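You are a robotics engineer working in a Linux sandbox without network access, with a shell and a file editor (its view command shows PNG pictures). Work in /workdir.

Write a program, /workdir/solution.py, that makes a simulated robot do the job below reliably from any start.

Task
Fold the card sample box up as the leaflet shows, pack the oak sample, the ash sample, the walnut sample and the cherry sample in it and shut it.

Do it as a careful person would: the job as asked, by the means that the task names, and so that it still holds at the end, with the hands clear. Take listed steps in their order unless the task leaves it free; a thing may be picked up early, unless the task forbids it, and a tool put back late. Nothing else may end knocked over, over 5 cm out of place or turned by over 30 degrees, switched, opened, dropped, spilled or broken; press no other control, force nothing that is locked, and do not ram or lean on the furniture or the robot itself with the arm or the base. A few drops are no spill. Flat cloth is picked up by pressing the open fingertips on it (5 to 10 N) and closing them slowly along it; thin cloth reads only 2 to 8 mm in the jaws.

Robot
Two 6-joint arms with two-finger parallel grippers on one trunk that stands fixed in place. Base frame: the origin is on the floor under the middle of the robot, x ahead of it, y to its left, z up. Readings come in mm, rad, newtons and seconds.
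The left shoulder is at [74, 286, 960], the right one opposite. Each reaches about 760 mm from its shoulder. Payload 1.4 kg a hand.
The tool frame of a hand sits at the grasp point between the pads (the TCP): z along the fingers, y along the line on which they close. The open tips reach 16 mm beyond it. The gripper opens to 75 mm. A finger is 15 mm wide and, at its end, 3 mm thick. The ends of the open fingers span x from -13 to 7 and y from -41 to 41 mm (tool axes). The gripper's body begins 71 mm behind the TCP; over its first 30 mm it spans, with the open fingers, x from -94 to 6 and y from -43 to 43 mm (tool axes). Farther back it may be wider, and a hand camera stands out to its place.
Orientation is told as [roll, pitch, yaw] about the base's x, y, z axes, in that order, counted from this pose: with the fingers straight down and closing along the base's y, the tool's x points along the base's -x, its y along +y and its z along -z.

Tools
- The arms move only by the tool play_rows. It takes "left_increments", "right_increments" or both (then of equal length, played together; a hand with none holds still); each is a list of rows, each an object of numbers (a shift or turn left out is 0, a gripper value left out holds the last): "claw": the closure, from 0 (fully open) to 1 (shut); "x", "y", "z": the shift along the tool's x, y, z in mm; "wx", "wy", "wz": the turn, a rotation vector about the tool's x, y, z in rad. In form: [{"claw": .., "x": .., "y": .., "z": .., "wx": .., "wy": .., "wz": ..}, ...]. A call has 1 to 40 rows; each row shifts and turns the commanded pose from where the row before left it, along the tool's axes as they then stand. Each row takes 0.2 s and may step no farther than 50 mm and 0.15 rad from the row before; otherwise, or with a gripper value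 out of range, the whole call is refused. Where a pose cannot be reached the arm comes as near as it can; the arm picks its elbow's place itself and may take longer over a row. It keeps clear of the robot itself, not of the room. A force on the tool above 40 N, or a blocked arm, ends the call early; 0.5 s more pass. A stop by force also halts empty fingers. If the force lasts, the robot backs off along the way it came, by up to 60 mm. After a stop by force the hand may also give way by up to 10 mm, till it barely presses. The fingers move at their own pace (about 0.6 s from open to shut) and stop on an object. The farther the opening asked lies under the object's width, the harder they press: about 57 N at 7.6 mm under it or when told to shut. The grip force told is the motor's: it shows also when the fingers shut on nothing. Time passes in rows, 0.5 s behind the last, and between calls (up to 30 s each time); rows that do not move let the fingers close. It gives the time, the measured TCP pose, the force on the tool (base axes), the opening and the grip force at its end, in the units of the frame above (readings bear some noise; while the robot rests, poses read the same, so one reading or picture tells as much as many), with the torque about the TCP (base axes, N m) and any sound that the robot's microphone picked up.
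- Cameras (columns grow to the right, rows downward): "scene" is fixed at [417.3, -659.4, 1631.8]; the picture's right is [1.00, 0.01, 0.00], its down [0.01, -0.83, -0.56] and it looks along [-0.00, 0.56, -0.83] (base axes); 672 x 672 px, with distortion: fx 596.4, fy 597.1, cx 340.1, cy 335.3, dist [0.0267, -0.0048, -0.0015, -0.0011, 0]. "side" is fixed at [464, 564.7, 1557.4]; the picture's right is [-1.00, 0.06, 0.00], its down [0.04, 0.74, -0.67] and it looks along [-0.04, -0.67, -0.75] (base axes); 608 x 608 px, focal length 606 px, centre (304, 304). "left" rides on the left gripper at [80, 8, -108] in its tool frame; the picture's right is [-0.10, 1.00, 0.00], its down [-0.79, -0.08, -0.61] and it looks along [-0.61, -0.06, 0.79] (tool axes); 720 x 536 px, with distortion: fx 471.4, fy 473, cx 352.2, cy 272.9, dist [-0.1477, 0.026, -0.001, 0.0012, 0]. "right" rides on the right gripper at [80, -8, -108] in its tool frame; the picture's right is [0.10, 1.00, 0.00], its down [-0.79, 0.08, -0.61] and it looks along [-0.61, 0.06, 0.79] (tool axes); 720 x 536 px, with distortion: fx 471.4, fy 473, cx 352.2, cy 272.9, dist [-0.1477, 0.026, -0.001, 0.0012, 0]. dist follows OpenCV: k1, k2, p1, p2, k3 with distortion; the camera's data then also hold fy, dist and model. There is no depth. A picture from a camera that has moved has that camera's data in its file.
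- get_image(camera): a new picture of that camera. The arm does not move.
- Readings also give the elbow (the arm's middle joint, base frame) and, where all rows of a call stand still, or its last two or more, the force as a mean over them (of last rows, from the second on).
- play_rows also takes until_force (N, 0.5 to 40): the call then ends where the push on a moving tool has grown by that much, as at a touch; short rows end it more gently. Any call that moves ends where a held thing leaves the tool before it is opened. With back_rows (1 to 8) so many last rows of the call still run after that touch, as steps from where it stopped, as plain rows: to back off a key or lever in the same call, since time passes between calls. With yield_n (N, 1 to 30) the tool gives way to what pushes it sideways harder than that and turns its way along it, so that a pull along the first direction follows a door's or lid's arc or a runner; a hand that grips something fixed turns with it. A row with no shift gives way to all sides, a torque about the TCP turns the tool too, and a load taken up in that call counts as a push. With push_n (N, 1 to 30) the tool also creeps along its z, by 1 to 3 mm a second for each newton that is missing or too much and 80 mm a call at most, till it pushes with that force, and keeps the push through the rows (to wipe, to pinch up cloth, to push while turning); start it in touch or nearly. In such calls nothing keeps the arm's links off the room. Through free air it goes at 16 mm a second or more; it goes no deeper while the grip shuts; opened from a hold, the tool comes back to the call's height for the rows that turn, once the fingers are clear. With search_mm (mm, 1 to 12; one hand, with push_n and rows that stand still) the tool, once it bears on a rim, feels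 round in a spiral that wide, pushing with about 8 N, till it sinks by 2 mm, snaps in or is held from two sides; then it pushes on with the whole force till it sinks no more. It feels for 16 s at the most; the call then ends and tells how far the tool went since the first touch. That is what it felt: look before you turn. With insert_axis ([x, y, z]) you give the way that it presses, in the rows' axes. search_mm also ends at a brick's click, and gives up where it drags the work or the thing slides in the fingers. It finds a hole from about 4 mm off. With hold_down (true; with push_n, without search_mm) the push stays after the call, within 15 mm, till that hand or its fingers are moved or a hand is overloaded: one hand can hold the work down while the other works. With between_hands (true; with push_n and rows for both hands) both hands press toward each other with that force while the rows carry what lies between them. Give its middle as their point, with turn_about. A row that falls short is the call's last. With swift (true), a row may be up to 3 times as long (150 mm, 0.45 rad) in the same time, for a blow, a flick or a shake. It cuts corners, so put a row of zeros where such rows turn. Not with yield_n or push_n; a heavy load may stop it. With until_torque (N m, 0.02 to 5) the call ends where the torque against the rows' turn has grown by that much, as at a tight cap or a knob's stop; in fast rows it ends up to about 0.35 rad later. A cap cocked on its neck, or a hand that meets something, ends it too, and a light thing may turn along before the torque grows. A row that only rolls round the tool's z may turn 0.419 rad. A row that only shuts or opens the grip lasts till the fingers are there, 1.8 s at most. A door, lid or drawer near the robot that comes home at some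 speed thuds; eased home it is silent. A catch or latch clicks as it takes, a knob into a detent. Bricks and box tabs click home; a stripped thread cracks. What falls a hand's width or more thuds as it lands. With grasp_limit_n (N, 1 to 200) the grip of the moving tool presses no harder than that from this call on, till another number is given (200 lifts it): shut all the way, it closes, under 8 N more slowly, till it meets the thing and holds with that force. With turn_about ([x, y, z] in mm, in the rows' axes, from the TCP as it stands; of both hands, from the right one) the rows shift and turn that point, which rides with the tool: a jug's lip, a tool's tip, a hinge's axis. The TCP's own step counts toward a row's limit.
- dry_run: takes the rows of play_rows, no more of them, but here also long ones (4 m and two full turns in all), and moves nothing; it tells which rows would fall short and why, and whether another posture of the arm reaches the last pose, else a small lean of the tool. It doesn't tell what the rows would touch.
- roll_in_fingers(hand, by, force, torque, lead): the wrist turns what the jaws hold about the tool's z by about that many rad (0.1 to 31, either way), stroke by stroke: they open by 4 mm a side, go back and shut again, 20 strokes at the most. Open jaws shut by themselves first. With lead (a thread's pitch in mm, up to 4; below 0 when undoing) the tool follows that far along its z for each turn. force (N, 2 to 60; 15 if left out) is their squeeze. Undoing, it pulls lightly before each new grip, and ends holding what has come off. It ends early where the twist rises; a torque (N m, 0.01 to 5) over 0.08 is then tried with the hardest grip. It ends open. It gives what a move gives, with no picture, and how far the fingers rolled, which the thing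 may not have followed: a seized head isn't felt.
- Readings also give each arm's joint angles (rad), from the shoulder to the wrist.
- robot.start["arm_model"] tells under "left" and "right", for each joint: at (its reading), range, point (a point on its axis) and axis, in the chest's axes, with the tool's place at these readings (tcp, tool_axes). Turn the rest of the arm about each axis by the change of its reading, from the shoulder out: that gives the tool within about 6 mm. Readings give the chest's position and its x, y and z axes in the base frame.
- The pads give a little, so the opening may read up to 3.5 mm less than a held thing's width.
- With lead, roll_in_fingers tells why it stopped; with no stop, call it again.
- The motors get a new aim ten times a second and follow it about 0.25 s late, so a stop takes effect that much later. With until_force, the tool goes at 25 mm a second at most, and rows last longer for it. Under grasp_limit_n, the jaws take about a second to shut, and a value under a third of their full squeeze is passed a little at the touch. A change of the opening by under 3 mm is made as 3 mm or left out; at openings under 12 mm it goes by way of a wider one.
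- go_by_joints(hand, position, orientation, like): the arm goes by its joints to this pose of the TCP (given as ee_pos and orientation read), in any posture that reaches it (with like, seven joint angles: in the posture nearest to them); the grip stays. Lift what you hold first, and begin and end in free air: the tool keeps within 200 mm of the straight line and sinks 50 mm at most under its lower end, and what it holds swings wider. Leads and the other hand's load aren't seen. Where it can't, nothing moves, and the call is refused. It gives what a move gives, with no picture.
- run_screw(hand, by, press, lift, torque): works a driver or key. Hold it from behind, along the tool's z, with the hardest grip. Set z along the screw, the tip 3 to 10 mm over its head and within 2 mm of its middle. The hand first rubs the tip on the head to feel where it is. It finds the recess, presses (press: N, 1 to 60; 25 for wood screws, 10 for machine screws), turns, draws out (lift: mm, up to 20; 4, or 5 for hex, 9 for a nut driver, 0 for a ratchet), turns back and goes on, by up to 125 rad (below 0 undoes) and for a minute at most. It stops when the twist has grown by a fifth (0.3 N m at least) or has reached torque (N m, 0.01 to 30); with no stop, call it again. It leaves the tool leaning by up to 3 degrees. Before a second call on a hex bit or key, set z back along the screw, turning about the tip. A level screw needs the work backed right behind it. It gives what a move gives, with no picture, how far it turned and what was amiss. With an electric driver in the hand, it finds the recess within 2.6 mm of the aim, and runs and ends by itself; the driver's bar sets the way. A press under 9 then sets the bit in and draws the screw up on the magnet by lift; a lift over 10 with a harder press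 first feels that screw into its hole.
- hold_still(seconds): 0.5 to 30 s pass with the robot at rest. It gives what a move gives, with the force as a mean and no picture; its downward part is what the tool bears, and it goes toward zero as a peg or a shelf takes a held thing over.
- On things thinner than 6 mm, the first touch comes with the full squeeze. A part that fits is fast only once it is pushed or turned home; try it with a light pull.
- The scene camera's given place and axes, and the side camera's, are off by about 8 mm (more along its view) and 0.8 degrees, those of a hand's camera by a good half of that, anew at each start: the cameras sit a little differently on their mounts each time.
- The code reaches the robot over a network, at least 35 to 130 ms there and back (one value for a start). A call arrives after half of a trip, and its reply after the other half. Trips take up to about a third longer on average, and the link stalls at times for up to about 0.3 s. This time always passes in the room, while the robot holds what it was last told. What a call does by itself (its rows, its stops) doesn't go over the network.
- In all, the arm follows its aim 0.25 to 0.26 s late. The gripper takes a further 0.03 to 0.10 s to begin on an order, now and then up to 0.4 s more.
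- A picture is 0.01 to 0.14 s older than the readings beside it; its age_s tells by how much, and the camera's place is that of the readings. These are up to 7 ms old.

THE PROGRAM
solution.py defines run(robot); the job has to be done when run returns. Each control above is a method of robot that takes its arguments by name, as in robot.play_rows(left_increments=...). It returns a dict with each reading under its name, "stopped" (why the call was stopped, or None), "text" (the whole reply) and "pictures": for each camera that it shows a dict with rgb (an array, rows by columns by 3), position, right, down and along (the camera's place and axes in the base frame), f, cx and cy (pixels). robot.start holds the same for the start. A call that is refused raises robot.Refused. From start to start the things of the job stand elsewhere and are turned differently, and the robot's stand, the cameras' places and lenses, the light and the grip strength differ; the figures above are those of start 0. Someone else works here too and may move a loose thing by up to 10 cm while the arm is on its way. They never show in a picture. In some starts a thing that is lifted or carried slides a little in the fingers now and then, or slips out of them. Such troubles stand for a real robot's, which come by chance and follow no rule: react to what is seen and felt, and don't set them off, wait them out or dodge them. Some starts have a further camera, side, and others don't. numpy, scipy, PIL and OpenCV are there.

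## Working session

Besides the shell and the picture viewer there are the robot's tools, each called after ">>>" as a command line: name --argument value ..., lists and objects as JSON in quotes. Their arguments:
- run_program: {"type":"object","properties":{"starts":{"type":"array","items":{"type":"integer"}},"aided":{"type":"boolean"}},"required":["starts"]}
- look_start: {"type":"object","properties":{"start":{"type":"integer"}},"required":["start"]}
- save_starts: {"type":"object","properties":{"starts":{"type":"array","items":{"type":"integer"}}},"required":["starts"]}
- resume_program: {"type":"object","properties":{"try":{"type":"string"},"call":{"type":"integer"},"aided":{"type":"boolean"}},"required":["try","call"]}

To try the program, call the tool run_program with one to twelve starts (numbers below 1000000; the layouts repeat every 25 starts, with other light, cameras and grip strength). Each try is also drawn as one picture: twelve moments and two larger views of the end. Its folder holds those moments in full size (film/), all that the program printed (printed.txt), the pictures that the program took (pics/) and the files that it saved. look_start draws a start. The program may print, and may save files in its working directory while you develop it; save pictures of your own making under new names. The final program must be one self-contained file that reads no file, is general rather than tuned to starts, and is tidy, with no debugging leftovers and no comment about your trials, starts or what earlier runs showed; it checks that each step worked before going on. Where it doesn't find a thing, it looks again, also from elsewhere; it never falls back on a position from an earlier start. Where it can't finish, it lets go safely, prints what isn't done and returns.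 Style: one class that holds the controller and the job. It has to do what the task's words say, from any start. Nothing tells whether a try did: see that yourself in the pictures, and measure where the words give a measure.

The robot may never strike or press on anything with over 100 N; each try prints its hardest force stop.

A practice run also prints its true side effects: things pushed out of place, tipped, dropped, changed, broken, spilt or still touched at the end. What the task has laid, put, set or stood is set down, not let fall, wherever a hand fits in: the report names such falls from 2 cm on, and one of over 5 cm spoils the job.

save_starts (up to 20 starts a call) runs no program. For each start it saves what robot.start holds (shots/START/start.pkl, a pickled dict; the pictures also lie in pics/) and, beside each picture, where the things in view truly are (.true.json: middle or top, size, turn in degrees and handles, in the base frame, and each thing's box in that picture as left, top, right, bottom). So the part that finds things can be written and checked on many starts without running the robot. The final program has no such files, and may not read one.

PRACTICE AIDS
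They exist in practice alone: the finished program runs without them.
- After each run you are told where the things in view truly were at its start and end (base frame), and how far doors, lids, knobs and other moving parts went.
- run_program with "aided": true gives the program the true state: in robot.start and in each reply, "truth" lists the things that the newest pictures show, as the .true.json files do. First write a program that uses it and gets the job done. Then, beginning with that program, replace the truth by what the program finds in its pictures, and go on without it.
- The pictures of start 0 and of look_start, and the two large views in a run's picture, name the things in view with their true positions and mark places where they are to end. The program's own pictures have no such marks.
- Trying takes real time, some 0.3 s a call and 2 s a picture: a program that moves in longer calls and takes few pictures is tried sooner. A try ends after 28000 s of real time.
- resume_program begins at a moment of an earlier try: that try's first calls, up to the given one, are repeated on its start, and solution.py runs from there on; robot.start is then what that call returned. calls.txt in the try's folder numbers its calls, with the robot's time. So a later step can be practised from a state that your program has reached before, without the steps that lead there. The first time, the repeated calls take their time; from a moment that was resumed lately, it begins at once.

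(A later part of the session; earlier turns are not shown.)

```bash
cd /workdir && cat job.py
```

```text
from dev import *
from model import frames,PAN
EDGES=np.array([(x,y*np.interp(z,[-34,-10,16],[16.5,7,2.4]),z) for z in np.arange(16,-35,-2.5) for x in(6.5,-5-(16-z)*.93) for y in(1,-1)])
class Job(Core):
    FH,LH=R,L
    def ang(s,n,guess=0): return guess if s.fake else s.T[n]['now']
    def tipway(s,h,p,F=(0,0,0),free=()):
        d=(p-s.kin[h].pt[0])*[1,1,0]; r=np.linalg.norm(d); d/=r
        return Way(tool(p,d*tan(np.clip((r-370)/4.5,0,50))-UP,-d)@TF(p=-TIP),F,gap=0,free=free)
    def drag(s,B1,N=10,mu=.4):
        s.B=B0=s.box(); pts={s.LH:[0,285,3],s.FH:[0,-152,3]}
        w=lambda h,B,dz=0,F=(0,0,0),free=():s.tipway(h,ap(B,pts[h])+dz*UP,F,free)
        s.go({h:[w(h,B0,60),w(h,B0,8)] for h in pts}); s.servo({h:w(h,B0,0,-N*UP,[UP]) for h in pts},extra=0)
        D={h:unit(ap(B1,p)-ap(B0,p)) for h,p in pts.items()}
        s.servo({h:[w(h,lerp(B0,B1,t),0,N*(mu*D[h]-UP),[UP]) for t in np.linspace(0,1,4)] for h in pts},step=10); s.B=B1; s.state('dragged')
        if s.fake: s.T[''].update(centre=B1[:3,3]+UP,yaw=np.degrees(lg(B1[:3,:3])[2]))
        s.go({h:[w(h,B1,0,-N*UP),w(h,B1),w(h,B1,70)] for h in pts},step=15)
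    def place(s):
        s.B=s.box(); s.joints({s.LH:s.tipway(s.LH,ap(s.B,[0,285,150])),s.FH:s.tipway(s.FH,ap(s.B,[0,-152,150]))}); s.pic('scene')
        for k in range(3):
            G=TF(rv([0,0,rad(3)]),[384,-115,740]); D=inv(G)@s.box()
            if np.linalg.norm(D[:3,3])<6 and abs(D[1,0])<.02: break
            s.drag(G)
    def hold(s,h,p,N=20,ang=None):
        w=lambda dz,n=0:s.W([p[0],p[1],3+dz],np.r_[p[2:4],-1],np.array([cos(p[4]),sin(p[4]),0]),F=-n*UP,gap=0,free=[UP] if n else [])
        s.go({h:[w(80),w(8)]}); s.go({h:w(0,N)},step=4); s.holder=h
        if s.fake and ang: import opt; print('  holder clears',round(opt.clear(s,h,w(0),opt.cloud(ang))))
        T=s.true(h); s.held=Way(TF(s.way[h].T[:3,:3],T[:3,3]+(T[:3,:3]-s.way[h].T[:3,:3])@TIP),-N*UP,gap=0,free=[UP]); s.way[h]=s.held
    def unhold(s): s.go({s.holder:[s.held.up(0),s.held.up(80)]})
    def push(s,h,ways,share=.8,**kw):
        ways=ways if isinstance(ways,list) else [ways]; H=s.held
        return s.servo({h:ways,s.holder:[Way(H.T,H.F-share*w.F*[1,1,0],gap=0,free=H.free) for w in ways]},skip=s.holder,**kw)
    def fold(s,h,c,o,x,Lp,top,tilt=0,a0=16,lean=5.5,deep=10,extra=8):
        """take the raised edge of a panel (hinge through c, outward o, length Lp) on the outer pad and push it over"""
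        rt=lambda a:(o*cos(a)+UP*sin(a),UP*cos(a)-o*sin(a))
        def P(p,a=0,F=(0,0,0)):
            k=np.interp(a,[20,90],[tilt/3,tilt]); z=-UP*cos(lean)-o*sin(lean)
            return s.W(p,z*cos(k)-x*sin(k),x*cos(k)+z*sin(k),F,75,o)
        e=c+Lp*rt(a0)[0]; e[2]=3
        s.go({h:[P(e+o*9+65*UP),P(e+o*9+8*UP)]}); s.servo({h:P(e+o*8)}); W=[P(e,0,-5*o)]
        for a in np.linspace(a0,top,int((top-a0)/8)+1)[1:]:
            r,t=rt(a); p=c+Lp*r-1.5*t-deep*UP if a<83 else c+(Lp-deep)*r-np.interp(a,[100,170],[1.5,2])*t
            W.append(P(p,a,np.interp(a,[135,150],[3.5,extra])*t if a>83 else -np.interp(a,[30,60],[5,3.5])*o+np.interp(a,[20,45],[1.5,0])*UP))
        s.push(h,W,step=9); s.state(' bent')
        end=min(105,.57*top+12); back=[P(c+(Lp-deep)*rt(a)[0]-4*rt(a)[1],90) for a in np.linspace(top-20,end,3)]; p=c+o*(22+max(0,Lp*cos(.5*top)-10))+UP*(Lp-6)
        s.go({h:back+[P(p,90),P(p+25*UP,90)]}); s.state(' free',[])
    def side(s,sg):
        s.B=s.box(); x=sg*V; park=s.W([sg*60,-130,80],[0,.35,-1],x=x,gap=75); s.go({s.FH:[s.W([sg*60,-130,90],[0,.35,-1],gap=75),park]})
        s.hold(s.LH,[-42,20,.12,-.92,135] if sg>0 else [20,55,.29,-.7,198],19); s.B=s.box()
        s.fold(s.FH,np.array([sg*91.6,-20 if sg>0 else -32,1.5]),sg*U,x,47.8,153,-sg*29); s.go({s.FH:park}); s.unhold()
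    def pinch(s,h,c,o,x,Lp,top=42,N=27,squeeze=16):
        """break a crease with one hand: one tip bears on the panel behind it, the other pad takes the edge"""
        s.B=s.box(); dd=67-Lp; p=np.r_[c[:2],3]-dd*o
        def P(a,gap=None,N=0,cmd=None,dz=0,share=1):
            e=np.array([dd+Lp*cos(a),Lp*sin(a)-3]); phi=np.degrees(np.arctan2(e[1],e[0]))
            w=s.W(p+dz*UP,o*sin(phi)-UP*cos(phi),x,gap=gap or np.hypot(*e),pad=-o)
            return Way(w.T,-N*UP,w.at*[0,share,1],cmd)
        s.go({h:[P(0,75,0,75,60),P(0,75,0,75,8)]},grasp_limit_n=200); s.go({h:P(0,75,10,share=0)},step=4)
        s.go({h:P(0,75,N,share=.65)}); s.go({h:[P(0,None,N,0,share=.65)]*6},grasp_limit_n=squeeze); log=[]
        for a in np.linspace(0,top,int(top/7)+1)[1:]:
            s.go({h:P(a,None,N)},turn=.025); log.append('%.0f/%.0f'%(s.last[h+'_finger_gap'],s.last[h+'_grasp_force']))
        s.state(' bent '+' '.join(log),[h])
        s.go({h:[P(top,None,N,75)]+[P(top,75,N,75)]*2+[P(top,75,0,75),P(top,75,0,75,30),P(0,75,0,75,90)]})
    def park(s,h,gap=75):
        return s.W([-20,-220,130],[0,.2,-1],gap=gap) if h==s.FH else s.W([-20,310,130],[0,-.2,-1],gap=gap)
    def crease(s):
        s.B=s.box(); s.go({h:s.park(h) for h in(L,R)}); s.pic('scene'); A=np.array
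        s.pinch(s.FH,A([91.6,-20,0]),U,V,47.8,48); s.go({s.FH:s.W([0,-60,110])})
        s.pinch(s.FH,A([-91.6,-20,0]),-U,-V,47.8,43); s.go({s.FH:s.W([0,-60,110])})
        s.pinch(s.FH,A([0,-128,0]),-V,-U,49.4,64); s.go({s.FH:s.park(s.FH)})
        s.pinch(s.LH,A([87,211,0]),U,V,40,50); s.go({s.LH:s.W([0,211,110])})
        s.pinch(s.LH,A([-87,211,0]),-U,V,40,50); s.go({s.LH:s.W([0,211,110])})
        s.pinch(s.LH,A([0,267.6,0]),V,-U,40.7,50); s.go({s.LH:s.park(s.LH)}); s.pic('scene'); s.state('creased',[])
    def touch(s,name,ang,pt,lean,F=0,off=0):
        """the shut fingers, with their tip at this point of a panel, against its outer face"""
        T=frames(ang)[name]; w=s.W(ap(T,[*pt,0]),np.r_[lean[:2],-1],np.array([cos(lean[2]),sin(lean[2]),0]),F*T[:3,2],0); A=s.B@T
        Q=ap(inv(A)@w.T,EDGES); poly=np.float32(PAN[name][3]); near=[cv2.pointPolygonTest(poly,(float(a),float(b)),True)>-1 for a,b,_ in Q]
        w.T=TF(p=-(Q[near,2].max()+off)*A[:3,2])@w.T; return w
    def earways(s,sg,end,lean,top=152,n=13):
        k='lr'[sg>0]; name=k+'bf'[end<0]+'e'
        ang=lambda a:{k+'s':np.interp(a,[110,150],[87,79]),name:a}
        P=lambda a,F=0,off=0:s.touch(name,ang(a),(sg*119,end*113),lean,F,off)
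        return P(-28,0,4),[P(a,np.interp(a,[-20,10],[0,1])) for a in np.linspace(-15,top,n)],[P(a,0,2) for a in np.linspace(top-20,70,4)]+[P(65,0,4)],ang
    def ears(s,end,cfg):
        h,g=(s.FH,s.LH) if end<0 else (s.LH,s.FH); s.B=s.box(); s.go({k:s.park(k,0) for k in(h,g)}); s.hold(g,cfg[0],12)
        for sg,lean in zip((1,-1),cfg[1:]):
            s.B=s.box(); a,b,c,_=s.earways(sg,end,lean); s.go({h:[a.up(60),a.up(25)]}); s.servo({h:a},step=13)
            s.push(h,b,step=12); s.state(' bent'); s.go({h:c+[c[-1].up(55)]}); s.state(' free',[])
        if end>0: s.go({h:s.park(h,0)}); s.unhold(); return
        for sg,lean in zip((-1,1),cfg[:0:-1]):
            k='lr'[sg>0]+'s'; P=lambda a,F=0:s.touch(k,{k:a},(sg*124,-45),lean,F)
            s.go({h:[P(62).up(55),P(62)]}); s.push(h,[P(75),P(92,2)]); s.state(' upright'); s.go({h:[P(75),P(75).up(55)]}); s.state(' free',[])
    def rollways(s,u=0):
        chain=lambda T:dict(zip(('fw','wt','iw'),[np.interp(T,[22,65,108,155,180,270],y) for y in([0,25,55,85,91,91],[0,8,15,28,42,89],[22,32,38,42,47,90])]))
        def P(T,gap,F):
            A=frames(chain(T))['iw']; l=np.interp(T,[60,110,180,210,240],[40,30,27,15,0]); z=V*sin(l)-UP*cos(l)
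            if gap: return s.W(ap(A,[u,-161,0]),z,-U,F*A[:3,2],gap,V)
            w=s.touch('iw',chain(T),(u,-167),(0,tan(l),180),F); w.T[2,3]+=max(744-ap(w.T,TIP)[2],0); return w
        first=s.W([u,-184,4],V*sin(40)-UP*cos(40),gap=0)
        return first,[s.W([u,-171,4],V*sin(40)-UP*cos(40),gap=0)]+[P(T,0,1.5) for T in(45,60,75,90,100)],[P(T,np.interp(T,[100,120,180,210,240],[20,46,44,39,28]),2) for T in np.arange(110,241,10)]
    def roll(s):
        h,g=s.FH,s.LH; s.B=s.box()
        a,b,c=s.rollways(); s.go({h:[a.up(70),a.up(12)]},grasp_limit_n=200); s.servo({h:a}); t=lambda:s.state(' ',[h])
        s.push(h,b,step=12,extra=0); t()
        for k in range(0,len(c),3): s.push(h,c[k:k+3],step=12,extra=0,cap=6); t()
        for gap in(20,12,7,0): s.go({h:[s.W([0,-73.2,19],gap=gap)]*3}); t()
        s.go({h:[s.W([0,-73.2,19],gap=40)]*3+[s.W([0,-73.2,80],gap=40),s.park(h)]}); s.unhold(); s.go({g:s.park(g)}); s.pic('scene'); s.state('rolled',[])
    def hookways(s,u=0):
        chain=lambda T:dict(zip(('fw','wt','iw'),[np.interp(T,[120,134,160,180,210,240,270],y) for y in([40,53,75,86,89,90,90],[7,7,8,12,16,22,70],[73,74,77,82,105,128,110])]))
        def P(T,F=0):
            A=frames(chain(T)); b=ap(A['iw'],[u,-163,0]); l=np.interp(T,[180,210,240],[30,17,3]); d=V*cos(l)+UP*sin(l); n=A['fw'][:3,2]
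            gap=np.clip((b-ap(A['fw'],[u,-100,-1]))@n/(d@n),12,70)+np.interp(T,[150,180],[6,0])
            return s.W(b,V*sin(l)-UP*cos(l),-U,F*A['iw'][:3,2],gap,V)
        return P(120),[P(T,np.interp(T,[130,180],[1,4])) for T in np.arange(130,241,10)]
    def hook(s):
        h,g=s.FH,s.LH; s.B=s.box(); s.go({k:s.park(k,0) for k in(h,g)}); s.hold(g,[4,42,.11,-.45,172],14); s.B=s.box()
        a,c=s.hookways(); s.go({h:[a.up(40),a]}); t=lambda:s.state(' ',[h]); print([round(w.gap) for w in c])
        for k in range(0,len(c),3): s.push(h,c[k:k+3],step=12,extra=0,cap=6); t()
    def click(s):
        h,g=s.FH,s.LH; t=lambda:s.state(' ')
        s.push(h,s.W([0,-69,22],gap=18),cap=6); t()
        for gap in(14,11,9,7,5,0): s.go({h:[s.W([0,-73.2,22],gap=gap)]*3}); t()
        s.pic(h); s.pic(g)
        s.go({h:[s.W([0,-73.2,20],gap=0)]+[s.W([0,-73.2,19],gap=40)]*3+[s.W([0,-73.2,80],gap=40),s.park(h)]}); s.unhold(); s.go({g:s.park(g)}); s.pic('scene'); s.state('rolled',[])
    def palm(s,u=-68):
        h,g=s.FH,s.LH; t=lambda:s.state(' '); PALM=np.array([-94,0,-71.])
        s.B=s.box(); s.go({k:s.park(k,0) for k in(h,g)}); s.hold(g,[-10,50,.11,-.6,172],14); s.B=s.box()
        a,c=s.hookways(u); s.go({h:[a.up(40),a]}); s.push(h,c[:-1],step=12,extra=0,cap=6); t()
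        def P(k,v,z,gap,N=0):
            w=s.W([u,v,z],-UP*cos(k)-U*sin(k),gap=gap); return Way(w.T,-N*UP,PALM if N else TIP,gap,free=[UP] if N else [])
        s.push(h,[P(12,-67,30,26,0),P(22,-67,28,26,0),P(29,-67,26,26,0)],cap=6); t()
        s.go({h:[P(29,-67,25,26,24)]*2}); t()
    def click(s,u=-68):
        h,g=s.FH,s.LH; t=lambda:s.state(' ',[h]); PALM=np.array([-94,0,-71.])
        def P(k,v,z,gap,N=0):
            w=s.W([u,v,z],-UP*cos(k)-U*sin(k),gap=gap); return Way(w.T,-N*UP,PALM if N else TIP,gap,free=[UP] if N else [])
        for gap in(16,7,14,18,22,14,18,10,16,5,14,3): s.go({h:[P(29,-73.2+(gap-9)/3.5,24,gap,24)]*4}); t()
        s.pic('side')
        s.go({h:[P(29,-73,24,40,24)]*3+[P(29,-73,26,40),P(20,-73,80,40),s.park(h)]}); s.unhold(); s.go({g:s.park(g)}); s.pic('scene'); s.state('rolled',[])
    TRAY=dict(ls=90,rs=90,lfe=90,rfe=90,lbe=82,rbe=82,fw=90,wt=90,iw=90)
    def wing(s,sg):
        h,g=s.LH,s.FH; s.B=s.box()
        if sg>0: s.go({k:s.park(k,0) for k in(h,g)})
        s.go({g:s.W([0,40,100],[0,.5,-1],gap=0),h:s.W([sg*80,280,100],[0,-.3,-1],x=V,gap=75)})
        s.hold(g,[-33,147,.17,.4,137] if sg>0 else [45,172,.35,.71,189],21,s.TRAY); s.B=s.box()
        s.fold(h,np.array([sg*87,235,1.5]),sg*U,V,40,166,29,extra=4,deep=8); s.unhold()
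    def flap(s):
        h,g=s.LH,s.FH; s.B=s.box(); s.go({g:s.W([0,20,100],[0,.5,-1],gap=0),h:[s.W([-50,290,100],[0,-.2,-1],x=V,gap=75),s.W([0,290,100],gap=75)]})
        s.hold(g,[0,20,.1,.3,180],17,s.TRAY); s.B=s.box(); s.fold(h,np.array([0,267.6,1.5]),V,-U,40.7,112,deep=8)
    def behind(s,ang,gap=0,F=0,off=0,l=35):
        """the front finger's back against the fold of the flap"""
        n=UP*sin(l)-V*cos(l); e=ap(frames(ang)['l'],[0,268.5,0]); w=s.W(e-off*n,-V*sin(l)-UP*cos(l),gap=gap)
        at=np.array([0,np.sign(w.T[:3,1]@s.B[:3,:3]@n)*(gap/2+5),1]); return Way(w.T@TF(p=TIP-at),s.B[:3,:3]@n*F,at,gap)
    def lift(s):
        h,g=s.LH,s.FH; s.unhold(); s.hold(g,[0,14,.1,.53,180],14,s.TRAY); s.B=s.box(); t=lambda:s.state(' ',[h])
        def P(a,gap,F=0,d=13):
            f=np.interp(a,[0,60],[60,35]); A=frames({'bw':a,'lff':f})['lff']; r=V*cos(a)+UP*sin(a)
            return s.W(ap(A,[0,267.6+d,1.5]),-A[:3,1],gap=gap,F=F*(1.5*r+np.cross(U,r)),free=[r] if F else [])
        s.go({h:[P(0,26,0,75),P(0,26,0,50)]}); s.servo({h:P(0,26)},step=13); s.go({h:[P(0,0)]*4},grasp_limit_n=12); t()
        for A in([6,12,20],[28,36,45],[53,60]): s.push(h,[P(a,None,1) for a in A],step=16,extra=0,cap=4); t()
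        s.go({h:[P(a,None) for a in(50,40,30,20)]+[P(20,30)]*3+[P(20,30,0,60)]}); t()
        P=lambda a,F=0,off=0:s.behind({'bw':a},0,F,off,np.interp(a,[20,60],[45,35]))
        s.go({h:[P(6).up([0,35,110]),P(6).up([0,25,12])]},grasp_limit_n=200); s.servo({h:P(6).up([0,8,0])},step=13); t()
        for A in([6,12,20],[30,40],[50,60,70],[80,88,94]): s.push(h,[P(a,.8) for a in A],step=18,extra=0,cap=4); t()
        s.pic('side'); s.go({h:[P(a) for a in(80,70,60,50,40,30)]+[P(30).up([0,25,0]),P(30).up([0,35,90])]}); s.unhold(); s.go({g:s.park(g)}); s.pic('scene'); s.state('lifted',[])
    def pack(s,name,slot):
        t=s.T[name+' sample']; c=np.array([*t['centre'][:2],740.]); h=L if c[1]>-80 else R; s.B=s.box(); d=s.kin[h].pt[0]-c; best=np.degrees(np.arctan2(d[1],d[0]))
        a=t['yaw']+(90 if t['size'][0]<t['size'][1] else 0); a+=180*round((best-a)/180); x=np.array([cos(a),sin(a),0]); k=8
        P=lambda z,gap:Way(tool(c+z*UP,-UP*cos(k)-x*sin(k),x)@TF(p=-TIP),gap=gap); Q=lambda z,gap=None,dv=0:s.W([slot[0],slot[1]+dv,z],-UP*cos(k)+U*sin(k),gap=gap)
        via=s.W([-150,120 if h==L else -150,110],-UP*cos(k)+U*sin(k))
        s.go({h:[P(170 if h==L else 110,75),P(30,75)]}); s.servo({h:P(4,75)},step=14); s.go({h:[P(4,0)]*2},grasp_limit_n=30); s.state(' gripped',[h])
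        s.go({h:[P(190 if h==L else 70,None)]+([s.W([slot[0],60,190],-UP*cos(k)+U*sin(k))] if h==L else [])+[Q(70),Q(35)]}); s.servo({h:Q(30)}); s.servo({h:Q(7)},step=8,extra=1); s.go({h:[Q(6,50)]*3+[Q(70,50),Q(190 if h==L else 110,50),s.park(h).up(50)]},grasp_limit_n=200)
        s.pic('scene'); t=s.T[name+' sample']; print(name,ap(inv(s.B),t['centre']),t['yaw'],t['tilt'])
    def packall(s):
        s.go({s.LH:s.park(s.LH).up(50)}); s.pic('scene')
        for n,p in(('oak',(38,-23)),('ash',(-38,-23)),('cherry',(38,30)),('walnut',(-38,30))): s.pack(n,p)
    def against(s,bw,l,sv,lean,gap,F=0,off=0):
        """the back of the front finger against the lid, its tip sv from the lid's hinge"""
        A=s.B@frames({'bw':bw,'l':l})['l']; w=s.W([0,0,0],-V*sin(lean)-UP*cos(lean),gap=gap); sg=-np.sign(w.T[:3,1]@s.B[:3,1])
        z=np.arange(16,-50,-1.); Q=np.c_[0*z,sg*(gap/2+np.interp(z,[-47,-34,-10,16],[22,16.5,7,2.4])),z]; T=TF(w.T[:3,:3],ap(A,[0,124.5+sv,0])-w.T[:3,:3]@Q[0])
        q=ap(inv(A)@T,Q); i=np.argmax(np.where(q[:,1]<268.5,q[:,2],-99)); return Way(TF(p=-(q[i,2]+off)*A[:3,2])@T,F*A[:3,2],Q[i],gap)
    def shut(s):
        h,g=s.LH,s.FH; s.B=s.box(); t=lambda:s.state(' '); stop=lambda dv=0,dz=0:s.W([0,-80+dv,30+dz],[0,1,-1],gap=0)
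        s.go({g:[stop(-15,60),stop(-6)]}); s.servo({g:stop()})
        P=lambda a,l,sv,F=0,off=0:s.against(a,l,sv,np.interp(l,[68,90],[32,26]) if l else 35,66,F,off)
        a=P(30,0,128); s.go({h:[a.up([0,20,80]),a.up([0,15,0])]})
        for A in([(30,0,128),(45,0,124),(60,0,118)],[(75,0,112),(90,0,105),(90,15,98)],[(90,30,90),(90,45,78)],[(90,58,66),(90,68,58)]): s.servo({h:[P(*a,1) for a in A]},step=16,extra=0,cap=4); t()
        s.pic('side')
        def Q(l,f,d,F=0,off=0):
            A=frames({'bw':90,'l':l,'lff':f})['lff']; return s.W(ap(A,[0,267.6+d,-1.5-off]),[0,1,-1],F=F*A[:3,2],gap=0)
        s.go({g:[stop(-35),stop(-45,75),Q(68,45,30,0,8)]})
        for A in([(50,30,0),(70,27,1.5),(90,24,3)],[(105,22,4),(112,21,4.5)]): s.servo({g:[Q(68,*a) for a in A],h:P(90,68,58,1.5)},step=7,extra=0,cap=4); t()
        s.pic('scene')
        for l,f,d in((72,111,20),(76,107,19),(79,102,17)): s.servo({g:Q(l,f,d,4.5),h:P(90,l,58,2)},step=5,extra=0,cap=4); t()
        s.go({g:[Q(79,95,17,0,12),s.park(g,0)]}); t()
        s.servo({h:[P(90,85,59,4),P(90,90,60,6)]},extra=0,cap=4); t(); s.go({h:[P(90,90,60,14)]*2}); t()
        w=P(90,90,60); s.go({h:[w,w.up([0,8,10]),w.up([0,30,90]),s.park(h)]}); s.pic('scene'); s.state('shut',[]); s.call('hold_still',seconds=10); s.pic('side'); s.state('shut',[])
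```

```bash
cd /workdir && cat solution.py fake.py opt.py o1.py tr.py && ls runs | tail -5
```

```text
import sys,re,traceback; sys.path.insert(0,'/workdir')
from job import *
def run(robot):
    s=Job(robot,12,(54,'lift')); A=np.array
    try:
        s.stage('farwing',s.wing,1); s.stage('nearwing',s.wing,-1); s.stage('flap',s.flap); s.stage('lift',s.lift); s.stage('pack',s.packall); s.stage('shut',s.shut)
    except RuntimeError as e: print(e); print(traceback.format_exc()[-900:] if s.fake else "",s.calls)
from lib import *
import model,geo0,sys,runpy,os
class Refused(Exception): pass
class Fake:
    Refused=Refused
    def __init__(s,i):
        s.start=pickle.load(open(f'/workdir/shots/{i}/start.pkl','rb')); s.truth=list(geo0.truth(i).values()); s.start['truth']=s.truth
        s.K={h:Kin(s.start,h) for h in('left','right')}; s.q={h:np.array(s.start[h+'_joint angles'])[J6] for h in s.K}
        s.cmd={h:s.K[h].fk(s.q[h]) for h in s.K}; s.gap={h:75. for h in s.K}; s.n=0
    def set(s,qc,T):
        s.q=dict(qc); s.cmd={h:s.K[h].fk(s.q[h]) for h in s.K}; s.truth=list(T.values())
    def read(s):
        s.n+=1; r=dict(stopped=None,clock=0,truth=s.truth,pictures={},text='')
        for h in s.K:
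            T=s.K[h].fk(s.q[h]); r.update({h+'_ee_pos':T[:3,3],h+'_orientation':R2rpy(T[:3,:3]),h+'_joint angles':np.insert(s.q[h],2,0),h+'_ft_force':np.zeros(3),h+'_mean force':np.zeros(3),h+'_finger_gap':s.gap[h],h+'_grasp_force':0})
        return r
    def check(s,d,qc):
        A={h:model.arm(s.K[h],d.qd[h]+d.X[h][:6],h,s.gap[h]) for h in s.K}; o=[]
        x=model.dist(A['left'],A['right'],22)
        if x[0]<22: o.append(('arms',x[0],x[1:]))
        C={h:model.arm(s.K[h],qc[h],h,s.gap[h]) for h in s.K}; x=model.dist(C['left'],C['right'],30)
        if x[0]<30: o.append(('cmd arms',x[0],x[1:]))
        for h in s.K:
            x=model.dist(C[h][:-2],[model.boxpts((-100,-470,780),(140,470,830))],42)
            if x[0]<42: o.append((h+' plate',x[0],x[1]))
            z=min((a[:,2].min()-740,i) for i,a in enumerate(A[h]) if i not in(0,5))
            if z[0]<8: o.append((h+' table',*z))
            m=np.minimum(qc[h]-s.K[h].rng[:,0],s.K[h].rng[:,1]-qc[h])
            if m.min()<.04: o.append((h+' limit',m.min()*100,m.argmin()+1))
        for k,v,i in o:
            if k not in s.worst or v<s.worst[k][0]: s.worst[k]=(round(v),i,'call %d'%d.calls)
    worst={}
    def go_by_joints(s,hand,position,orientation,like=None):
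        s.cmd[hand]=TF(rpy2R(orientation),position); s.q[hand],e=model.solve(hand,s.cmd[hand]); return s.read()
    def play_rows(s,**kw):
        for h in s.K:
            for w in kw.get(h+'_increments',[]):
                p=[w.get(k,0) for k in 'xyz']; a=[w.get('w'+k,0) for k in 'xyz']
                if np.linalg.norm(p)>50 or np.linalg.norm(a)>.15: print('   [call %d row too long]'%s.n,h,np.linalg.norm(p),np.linalg.norm(a))
                s.cmd[h]=s.cmd[h]@TF(rv(a),p); s.q[h],e=s.K[h].ik(s.cmd[h],s.q[h])
                if 'claw' in w: s.gap[h]=75*(1-w['claw'])
        return s.read()
    def hold_still(s,seconds): return s.read()
    def get_image(s,camera): return dict(pictures=s.start['pictures'],truth=s.truth)
if __name__=='__main__':
    r=Fake(int(sys.argv[1])); os.chdir('/tmp'); runpy.run_path('/workdir/solution.py')['run'](r)
"""offline pose optimiser: sphere model of both arms"""
from job import *
import model,fake
from scipy.spatial.distance import cdist
from scipy.optimize import minimize
def _sph(H,r):
    lo,hi=H.min(0),H.max(0); from scipy.spatial import ConvexHull
    E=ConvexHull(H).equations; g=np.stack(np.meshgrid(*[np.linspace(a,b,max(5,int((b-a)/4))) for a,b in zip(lo,hi)]),-1).reshape(-1,3)
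    d=-(g@E[:,:3].T+E[:,3]).max(1); g=g[d>0]; d=d[d>0]; out=[]; left=np.ones(len(g),bool)
    while left.any():
        i=np.argmax(np.where(left,d,-1)); out.append(np.r_[g[i],d[i]+2]); left&=np.linalg.norm(g-g[i],axis=1)>d[i]+r
    return np.array(out).reshape(-1,4)
_C={}
def spheres(K,q,h,gap):
    gap=75 if gap>30 else 0
    if (h,gap) not in _C: _C[h,gap]=np.concatenate([_sph(H,9) for H in model.hand(h,gap)])
    T,P,A=K.chain(q); S=_C[h,gap].copy(); S[:,:3]=ap(T,S[:,:3]); o=A[4]*np.sign(A[4]@(P[4]-ap(T,[-44,0,-167])))
    seg=lambda a,b,r,n:np.c_[np.linspace(a,b,n),np.full(n,r)]; d=unit(P[3]-P[2]); f=rv(A[2]*np.arctan2(60,245))@d; e=P[2]+.45*(P[3]-245*f-P[2])
    return np.r_[S,seg(P[4]+o*10,P[4]+o*42,36,3),seg(P[4]+o*12,P[3]+o*52,26,3),seg(P[3]-A[3]*15,P[3]+A[3]*15,40,2),seg(e,P[3],33,9),seg(P[2]-A[2]*20,P[2]+A[2]*20,44,2)]
def gapof(A,B): return (cdist(A[:,:3],B[:,:3])-A[:,3:]-B[:,3]).min()
class Opt:
    def __init__(s,B=(392,-115,0)):
        s.j=j=Job(fake.Fake(12),12); j.B=TF(rv([0,0,rad(B[2])]),[B[0],B[1],740]); s.seed={}; j.maxlean=1
    def pose(s,h,w,k=0):
        j=s.j; K=j.kin[h]
        try: q,tau=j.solve(h,w,s.seed.get((h,k),K.at))
        except RuntimeError:
            try: q,tau=j.solve(h,w,K.at)
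            except RuntimeError as e: return None
        s.seed[h,k]=q; qc=q+tau/KP; g=75 if w.gap is None else w.gap; D=spheres(K,q+j.X[h][:6],h,g); C=spheres(K,qc,h,g)
        lim=np.minimum(np.minimum(q,qc)-K.rng[:,0],K.rng[:,1]-np.maximum(q,qc)); c=C[:-11]
        plate=(np.hypot(np.maximum(c[:,0]-140,0),np.maximum(c[:,2]-830,0))-c[:,3]).min()
        return D,C,{h[0]+' lim%d'%(lim.argmin()+1):lim.min()*200-24,h[0]+' plate':plate-38,h[0]+' torque':(.27-abs(tau/KP).max())*300}
    def score(s,ways,cache=None):
        P={h:[s.pose(h,w,k) for k,w in enumerate(ws)] for h,ws in ways.items()}; P.update(cache or {})
        if any(p is None for ps in P.values() for p in ps): return {'unreach':-200}
        m={}
        for ps in P.values():
            for p in ps:
                for k,v in p[2].items(): m[k]=min(m.get(k,1e9),v)
        if len(P)==2:
            n=max(map(len,P.values())); G=lambda h,k:P[h][min(k,len(P[h])-1)]
            m['arms']=min(gapof(G(L,k)[0],G(R,k)[0]) for k in range(n))-24; m['cmd']=min(gapof(G(L,k)[1],G(R,k)[1]) for k in range(n))-30
        return m
    def best(s,f,x0,sd,cost=lambda x:0,n=250,lo=None,hi=None,cap=15):
        rng=np.random.default_rng(0); x=np.array(x0,float); sd=np.array(sd,float)
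        def val(x): w=f(x); ex=w.pop('box',{}); m=dict(s.score(w),**ex); v=np.minimum(list(m.values()),cap); return v.min()+.03*v.mean()-cost(x),m
        b,m=val(x)
        for i in range(n):
            y=x+sd*rng.normal(size=len(x))*(rng.random(len(x))<.5)*(1-.8*i/n)
            if lo is not None: y=np.clip(y,lo,hi)
            v,mm=val(y)
            if v>b: b,m,x=v,mm,y
        print(np.round(x,2).tolist(),{k:round(v) for k,v in m.items() if v<25}); return x
def hpose(j,p,N): return j.W([p[0],p[1],3],[p[2],p[3],-1],[cos(p[4]),sin(p[4]),0],F=-N*UP,gap=0)
from scipy.spatial import ConvexHull
_E={}
def cloud(ang,names=None):
    F=model.frames(ang); out=[]
    for n in names or model.PAN:
        P=np.array(model.PAN[n][3]); e=np.concatenate([np.linspace(a,b,int(np.linalg.norm(b-a)/5)+2) for a,b in zip(P,np.roll(P,1,0))]); c=P.mean(0)
        e=np.r_[e,c+(e[::3]-c)*.6]; out.append(ap(F[n],np.c_[e,np.full(len(e),1.5)]))
    P=np.concatenate(out); return P[P[:,2]>4]
def clear(j,h,w,P):
    g=round(75 if w.gap is None else w.gap)
    if (h,g) not in _E: _E[h,g]=[np.unique(np.round(ConvexHull(H).equations,4),axis=0) for H in model.hand(h,g)]
    Q=ap(inv(w.T)@j.B,P); return min((Q@E[:,:3].T+E[:,3]).max(1).min() for E in _E[h,g])-1.5 if len(P) else 99
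from opt import *
O=Opt((380,-113,3)); j=O.j
def pusher(c,o,x,Lp,top,tilt,lean=5.5):
    W=[]
    for a in (12,50,90,120,top):
        r,t=o*cos(a)+UP*sin(a),UP*cos(a)-o*sin(a); k=np.interp(a,[20,90],[tilt/3,tilt]); z=-UP*cos(lean)-o*sin(lean)
        W.append(j.W(c+(Lp-10*(a>40))*r,z*cos(k)-x*sin(k),x*cos(k)+z*sin(k),-5*o if a<60 else (4 if a<130 else 10)*t,75,o))
    return W
for sg,xs in((1,1),(-1,-1)):
    P=np.concatenate([cloud({'rs':153}),cloud({'rs':87})]) if sg>0 else np.r_[cloud({'rs':87,'ls':153}),cloud({'rs':90})]
    for x0 in([-sg*40,45,.2,-.6,200,-30,22],[0,45,.15,-.7,150,-30,22]):
      O.best(lambda p:{L:[hpose(j,p,19)],'box':{'box':2*(clear(j,L,hpose(j,p,19),P)-6)},R:pusher(np.array([sg*91.6,p[5],1.5]),sg*U,xs*V,47.8,153,-xs*p[6])},x0,[20,10,.1,.1,30,10,6],lambda p:.1*(p[1]-p[5]),500,[-75,0,-1,-1,0,-55,0],[75,62,1,1,360,55,30])
import sys,glob,re
d=sorted(glob.glob('/workdir/runs/*'))[-1]; a,b=int(sys.argv[1]),int(sys.argv[2]); hs=sys.argv[3]; keys=sys.argv[4].split(','); st=int(sys.argv[5]) if len(sys.argv)>5 else 1
for l in open(d+'/trace.txt'):
    p=l.strip().split(' | ')
    if not p[0].isdigit() or not a<=int(p[0])<=b or (int(p[0])-a)%st: continue
    t=p[3].split(); print(p[0],*[re.sub(r' r\[.*?\]','',x) for x in p[1:3] if x[0] in hs],t[1],t[2],*[x for x in t[3:] if x.split('=')[0] in keys or '=' not in x])
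050_start12
051_start12
052_start12
053_start12
054_start12
```

```bash
cd /workdir && cat fit0.py fit1.py cal1.py cal2.py geo0.py last.py mont.py; ls runs/054_start12 runs/054_start12/*/ | head -60
```

```text
from geo0 import *
from scipy.spatial.transform import Rotation as Rot
from scipy.ndimage import map_coordinates
# half outline (u>0), counter-clockwise seen from above
H=[(0,-176.8),(32,-176.8),(34,-179.5),(66,-179.5),(68,-176.8),(85,-176.8),(88,-131),(88,-125),(91.5,-125),(91.5,-75),(94.5,-75),(94.5,-132.5),(128,-132.5),(137.3,-112),(137.3,-74),(138.5,-73),(138.5,73),(137.3,74),(137.3,108),(128,127.6),(94.5,127.6),(94.5,75),(91.5,75),(91.5,125),(87,125),(87,130),(99,137),(110,148.5),(119,161),(126.5,175),(126.5,245),(87,260),(87,267),(82,267),(70,307),(0,307)]
def segs(H):
    P=np.array(H,float); out=[]
    for k in range(len(P)-1):
        a,b=P[k],P[k+1]; L=np.linalg.norm(b-a)
        if L<8: continue
        d=(b-a)/L; n=np.array([d[1],-d[0]])
        for t in np.arange(2.5,L-2.4,3):
            for s in (1,-1): out.append(np.r_[(a+d*t)*[s,1],n*[s,1],k,t/L])
    return np.array(out)
def campose(p,x):
    R=np.array([p['right'],p['down'],p['along']]); u,_,vt=np.linalg.svd(R); R=u@vt
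    R=R@Rot.from_rotvec(x[3:]).as_matrix().T
    return dict(p,position=p['position']+x[:3],right=R[0],down=R[1],along=R[2])
def fit(p,c,a,S,x=None):
    Rb=np.array([[np.cos(a),-np.sin(a)],[np.sin(a),np.cos(a)]])
    P=np.c_[S[:,:2]@Rb.T+c[:2],np.full(len(S),743.)]; N=np.c_[S[:,2:4]@Rb.T,np.zeros(len(S))]
    g=cv2.GaussianBlur(p['rgb'][...,1].astype(np.float32),(0,0),0.6)
    x=np.zeros(6); W=np.array([1/5,1/5,1/7,1/.01,1/.01,1/.01])
    for rng in [22,16,10,6,4,3,2,2]:
        q=campose(p,x); uv=proj(q,P); T=np.c_[-N[:,1],N[:,0],N[:,2]]
        t=proj(q,P+T)-uv; n=np.c_[t[:,1],-t[:,0]]; n/=np.linalg.norm(n,axis=1)[:,None]
        sc=((proj(q,P+N)-uv)*n).sum(1); n*=np.sign(sc)[:,None]; sc=abs(sc)
        s=np.arange(-rng,rng+.01,.25); pts=uv[:,None]+s[None,:,None]*n[:,None]
        v=map_coordinates(g,[pts[...,1],pts[...,0]],order=1,mode='nearest')
        d=-np.gradient(cv2.GaussianBlur(v,(0,0),sigmaX=1.5,sigmaY=.01),axis=1)*4; k=d.argmax(1); m=d.max(1); off=s[k]
        ok=(m>8)&(k>0)&(k<len(s)-1)&(uv>3).all(1)&(uv<np.array(g.shape[::-1])-3).all(1)
        J=np.stack([((proj(campose(p,x+e*np.eye(6)[j]),P)-uv)*n).sum(1)/e for j,e in enumerate([.1]*3+[1e-4]*3)],1)
        dx=np.zeros(6)
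        for it in range(6):
            r=off-J@dx; w=ok/(1+(r/(rng/5))**2)**2
            dx=np.linalg.solve((J.T*w)@J+np.diag(W**2)*rng/4,(J.T*w)@off-W**2*x*rng/4)
        x=x+dx
    return x,r/sc,ok&(abs(r)<1.6)
if __name__=='__main__':
    S=segs(H); R=[];X=[]
    for i in range(25):
        T=truth(i); c,a=boxframe(T); st=pickle.load(open(f'shots/{i}/start.pkl','rb'))
        for cam in ['scene','side']:
            p=st['pictures'][cam]; x,r,ok=fit(p,c,a,S)
            if ok.mean()>.55: R.append(np.where(ok,r,np.nan)); X.append(np.r_[x,x[:3]@p['along']])
    X=np.array(X);R=np.array(R);print(len(R),X.mean(0).round(3),X.std(0).round(3))
    m=np.nanmean(R,0)
    for k in np.unique(S[:,4]).astype(int):
        s=(S[:,4]==k)&np.isfinite(m); 
        co=np.polyfit(S[s,5],m[s],1) if len(set(S[s,5]))>1 else [0,m[s].mean()]
        print(H[k],H[k+1],'off %.2f %.2f'%(co[1],co[0]+co[1]))
from lib import *
import geo0,sys
from mont import mont
H=[(0,-177.4),(32,-177.4),(34,-180.3),(66,-180.3),(68,-177.4),(85.7,-177.4),(88.6,-131.4),(88.6,-124.5),(91.5,-124.5),(91.5,-75),(94.8,-75),(94.8,-133.1),(128,-133.1),(137.6,-112.5),(137.6,-74),(139.4,-73),(139.4,73),(137.6,74),(137.6,108.5),(128.3,129),(94.8,129),(94.8,75),(91.5,75),(91.5,124.5),(87,124.5),(87,130),(101,135.6),(112,148),(120,161.5),(127,176),(127,246),(87,262),(87,267.6),(82.5,267.6),(70.3,308.3),(0,308.3)]
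from fit0 import segs
S=segs(H); S=S[~np.isin(S[:,4],[8,10,20,22,25])]
def fit(p,B,C,rngs=[70,50,35,24,16,10,6,4,3,2,2]):
    P=ap(B,np.c_[S[:,:2],np.full(len(S),3.)]); N=np.c_[S[:,2:4],np.zeros(len(S))]@B[:3,:3].T
    im=p['rgb'].astype(np.float32); g=cv2.GaussianBlur(im[...,1],(0,0),0.7)
    dark=cv2.dilate((((im[...,0]-im[...,2])<18)&(im[...,1]<75)).astype(np.uint8),np.ones((5,5)))
    dark=cv2.morphologyEx(dark,cv2.MORPH_OPEN,np.ones((17,17)))
    x=np.zeros(6); W=np.array([1/12]*3+[1/.05]*3)
    cp=lambda x:C@TF(rv(x[3:]),x[:3])
    for rng in rngs:
        q=cp(x); uv=proj(p,q,P); T=np.c_[-N[:,1],N[:,0],N[:,2]]
        t=proj(p,q,P+T)-uv; n=np.c_[t[:,1],-t[:,0]]; n/=np.linalg.norm(n,axis=1)[:,None]+1e-9
        sc=((proj(p,q,P+N)-uv)*n).sum(1); n*=np.sign(sc)[:,None]; sc=abs(sc)+1e-9
        st=max(.25,rng/40); s=np.arange(-rng,rng+.01,st); pts=uv[:,None]+s[None,:,None]*n[:,None]
        v=map_coordinates(g,[pts[...,1],pts[...,0]],order=1,mode='nearest')
        dk=map_coordinates(dark,[pts[...,1],pts[...,0]],order=0,cval=1)
        d=-np.gradient(cv2.GaussianBlur(v,(0,0),sigmaX=1.5,sigmaY=.01),axis=1)/st*(dk==0); k=d.argmax(1); m=d.max(1); off=s[k]
        ok=(m>6)&(k>0)&(k<len(s)-1)&(uv>3).all(1)&(uv<np.array(g.shape[::-1])-3).all(1)&((P-q[:3,3])@q[:3,2]>.6*np.linalg.norm(P-q[:3,3],axis=1))
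        J=np.stack([((proj(p,cp(x+e*np.eye(6)[j]),P)-uv)*n).sum(1)/e for j,e in enumerate([.1]*3+[1e-4]*3)],1)
        dx=np.zeros(6); pw=np.diag(W**2)*(rng/2)**2
        for it in range(8):
            r=off-J@dx; w=ok/(1+(r/(rng/(1+it*.6)))**2)**2
            A=(J.T*w)@J+pw; dx=np.linalg.solve(A,(J.T*w)@off-pw@x)
        x=x+dx
    good=ok&(abs(r)<1)
    return cp(x),good,np.linalg.inv(A),proj(p,cp(x),P),np.where(ok,r/sc,np.nan)
if __name__=='__main__':
  out={};RR=[]
  for i in [1,12]:
    st,log=pickle.load(open(f'runs/004_start{i}/log.pkl','rb'))
    c,a=geo0.boxframe(geo0.truth(i)); B=TF(rv([0,0,a]),[c[0],c[1],740]); ims=[];D=[]
    for r in log[1:]:
        if 'left_ee_pos' in r: last=r
        for h,p in r['pictures'].items():
            if h=='scene': continue
            C=camT(p); Ct,good,cov,uv,res=fit(p,B,C); Tm=TF(rpy2R(last[h+'_orientation']),last[h+'_ee_pos'])
            Tt=Ct@inv(C)@Tm
            D.append((h,np.array(last[h+'_joint angles'])[J6],Tm,C,Ct,cov,good.sum()));
            if good.sum()>120: RR.append(res)
            if i==1 and h=='left': print(h,good.sum(),Tt[:3,3]-Tm[:3,3],np.degrees(lg(Tm[:3,:3].T@Tt[:3,:3])),np.sqrt(np.diag(cov))[:3],last.get(h+'_mean force',''),last[h+'_ft_force'])
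            im=p['rgb'][...,::-1].copy()
            for u,g in zip(uv,good): cv2.circle(im,tuple(np.clip(u,-1e4,1e4).astype(int)),2,(0,255,0) if g else (0,0,255),-1)
            ims.append(im)
    out[i]=(st,D)
  pickle.dump(out,open('v/cal.pkl','wb'))
  m=np.nanmedian(RR,0)
  print([(H[k],round(np.nanmedian(m[S[:,4]==k]),2)) for k in np.unique(S[:,4]).astype(int)])
  cv2.imwrite('v/a.png',mont(ims[:72:6],4,.5))
from lib import *
from scipy.optimize import least_squares
np.set_printoptions(precision=2)
out=pickle.load(open('v/cal.pkl','rb'))
def grav(K,q):
    T,P,A=K.chain(q); cs=[(P[1]+P[2])/2,(P[2]+P[3])/2,(P[3]+P[4])/2,P[4],ap(T,[-40,0,-100])]; m=[1.2,.9,.45,.4,.7]
    return np.array([sum(m[k]*np.cross(cs[k]-P[j],[0,0,-9.81e-3])@A[j] for k in range(max(j-1,0),5)) for j in range(6)])
for i,(st,D) in out.items():
  for h in ['left','right']:
    K=Kin(st,h); d=[x for x in D if x[0]==h and x[6]>110]
    print(i,h,len(d),'fk err',np.std([K.fk(x[1])[:3,3]-x[2][:3,3] for x in d],0),np.mean([K.fk(x[1])[:3,3]-x[2][:3,3] for x in d],0))
    G=[grav(K,x[1]) for x in d]
    for mode in [0,1,2,3]:
        def err(x):
            E=[]
            for (hh,q,Tm,C,Ct,cov,n),g in zip(d,G):
                dq=x[:6]+(mode>=1)*x[12:18]*g+(mode>=3)*x[18:24]*np.tanh(g/.03)
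                Cp=K.fk(q+dq)@inv(K.fk(q))@C@TF(rv(x[9:12]),x[6:9])
                if mode>=2: Cp=TF(rv(x[27:30]),x[24:27])@Cp
                e=inv(Cp)@Ct; E.append(np.r_[e[:3,3],lg(e[:3,:3])])
            return np.array(E)
        Ls=[np.linalg.cholesky(np.linalg.inv(x[5]+np.diag([.3]*3+[.002]*3)**2)).T for x in d]
        f=lambda x:np.r_[np.concatenate([L@e for L,e in zip(Ls,err(x))]),x[:6]/.04,x[6:9]/4,x[9:12]/.01,x[12:18]/.01,x[18:24]/.02,x[24:27]/2,x[27:30]/.003]
        s=least_squares(f,np.zeros(30),loss='soft_l1'); x=s.x; E=err(x)
        print('  m',mode,'cost %.0f'%s.cost,'dq',np.degrees(x[:6]),'cam',x[6:9],np.degrees(x[9:12]),'k',np.degrees(x[12:18]),'b',np.degrees(x[18:24]),'rms',E[:,:3].std(0),np.degrees(E[:,3:].std(0)))
from lib import *
from scipy.optimize import least_squares
np.set_printoptions(precision=2)
out=pickle.load(open('v/cal.pkl','rb')); X={}
for i,(st,D) in out.items():
  for h in ['left','right']:
    K=Kin(st,h); d=[x for x in D if x[0]==h and x[6]>110]
    def err(x):
        E=[]
        for (hh,q,Tm,C,Ct,cov,n) in d:
            e=inv(trueT(K,x,q)@inv(K.fk(q))@C@TF(rv(x[9:12]),x[6:9]))@Ct; E.append(np.r_[e[:3,3],lg(e[:3,:3])])
        return np.array(E)
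    Ls=[np.linalg.cholesky(np.linalg.inv(x[5]+np.diag([.3]*3+[.002]*3)**2)).T for x in d]
    f=lambda x:np.r_[np.concatenate([L@e for L,e in zip(Ls,err(x))]),x[:6]/.04,x[6:9]/4,x[9:12]/.01,x[12:18]/.01,x[18:24]/.02,x[24:27]/10,x[27:30]/.01]
    s=least_squares(f,np.zeros(30),loss='soft_l1'); x=s.x; E=err(x); X[i,h]=x
    b=TF(rv(x[27:30]),x[24:27])
    print(i,h,'cost %.0f'%s.cost,'dq',np.degrees(x[:6]),'cam',x[6:9],np.degrees(x[9:12]),'k',np.degrees(x[12:18]),'base',ap(b,K.pt[0])-K.pt[0],np.degrees(x[27:30]),'rms',E[:,:3].std(0),np.degrees(E[:,3:].std(0)))
    print(inv(d[0][2])@d[0][3])
pickle.dump(X,open('v/calx.pkl','wb'))
import json,numpy as np,pickle,cv2
from collections import defaultdict
def truth(i):
    T={}
    for c in ['scene','side','left','right']:
        try:
            for t in json.load(open(f'shots/{i}/pics/000_{c}.true.json'))['things']: T[t['name']]=t
        except Exception as e: pass
    return T
def boxframe(T):
    b=T['card sample box']; c=np.array(b['centre'])
    a=np.radians(b['yaw'])
    if 'card sample box lid' in T and 'card sample box inner wall' in T:
        d=np.array(T['card sample box lid']['centre'])-np.array(T['card sample box inner wall']['centre'])
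        a=np.arctan2(d[1],d[0])-np.pi/2
    return c,a
def proj(p,P):
    P=np.asarray(P,float); d=P-p['position']
    R=np.array([p['right'],p['down'],p['along']]); q=d@R.T
    x=q[...,0]/q[...,2]; y=q[...,1]/q[...,2]
    k=p.get('dist')
    if k is not None:
        k1,k2,p1,p2,k3=k; r2=x*x+y*y; f=1+k1*r2+k2*r2*r2+k3*r2**3
        x,y=x*f+2*p1*x*y+p2*(r2+2*x*x), y*f+p1*(r2+2*y*y)+2*p2*x*y
    return np.stack([p['f']*x+p['cx'],p.get('fy',p['f'])*y+p['cy']],-1)
if __name__=='__main__':
    D=defaultdict(list)
    for i in range(25):
        T=truth(i); c,a=boxframe(T)
        R=np.array([[np.cos(a),np.sin(a),0],[-np.sin(a),np.cos(a),0],[0,0,1]])
        for n,t in T.items():
            if n.startswith('card'):
                for k in ['centre','pivot','top']:
                    if k in t: D[n,k].append(R@(np.array(t[k])-c))
                if 'handles' in t: D[n,'h'].append(R@(np.array(t['handles'][0])-c))
                if 'axis' in t: D[n,'axis'].append(R@np.array(t['axis'])); D[n,'so'].append(t['shut_open']+[t['now']])
    for k,v in sorted(D.items()): print(k,len(v),np.round(np.mean(v,0),1),np.round(np.std(v,0),1))
import glob,os,sys
from mont import *
def lastrun(): return sorted(glob.glob('/workdir/runs/*'),key=os.path.getmtime)[-1]
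if __name__=='__main__':
    cam=sys.argv[1]; cols=int(sys.argv[2]); sc=float(sys.argv[3])
    f=[x for x in sorted(glob.glob(lastrun()+'/pics/*.png')) if any(c in os.path.basename(x) for c in cam.split(',')) and not os.path.basename(x).startswith('000')]
    if len(sys.argv)>4: f=eval('f['+sys.argv[4]+']')
    cv2.imwrite('/workdir/v/a.png',mont(f,cols,sc,[os.path.basename(x)[:-4] for x in f]))
import sys,cv2,numpy as np
def mont(files,cols,scale=1.0,labels=None):
    ims=[cv2.imread(f) if isinstance(f,str) else f for f in files]
    ims=[cv2.resize(i,None,fx=scale,fy=scale,interpolation=cv2.INTER_AREA if scale<1 else cv2.INTER_CUBIC) if i is not None else np.zeros((10,10,3),np.uint8) for i in ims]
    h=max(i.shape[0] for i in ims); w=max(i.shape[1] for i in ims)
    rows=(len(ims)+cols-1)//cols
    o=np.zeros((rows*h,cols*w,3),np.uint8)
    for k,i in enumerate(ims):
        r,c=divmod(k,cols); o[r*h:r*h+i.shape[0],c*w:c*w+i.shape[1]]=i
        if labels: cv2.putText(o,str(labels[k]),(c*w+4,r*h+18),0,0.55,(0,255,255),2)
    return o
runs/054_start12:
calls.txt
ck_lift.pkl
film
film.png
pics
printed.txt
solution.py
trace.txt

runs/054_start12/film/:
00_657s.png
01_657s.png
02_692s.png
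03_692s.png
04_692s.png
05_692s.png
06_718s.png
07_718s.png
08_718s.png
09_718s.png
10_718s.png
11_718s.png

runs/054_start12/pics/:
625_side.json
625_side.png
629_scene.json
629_scene.png
```

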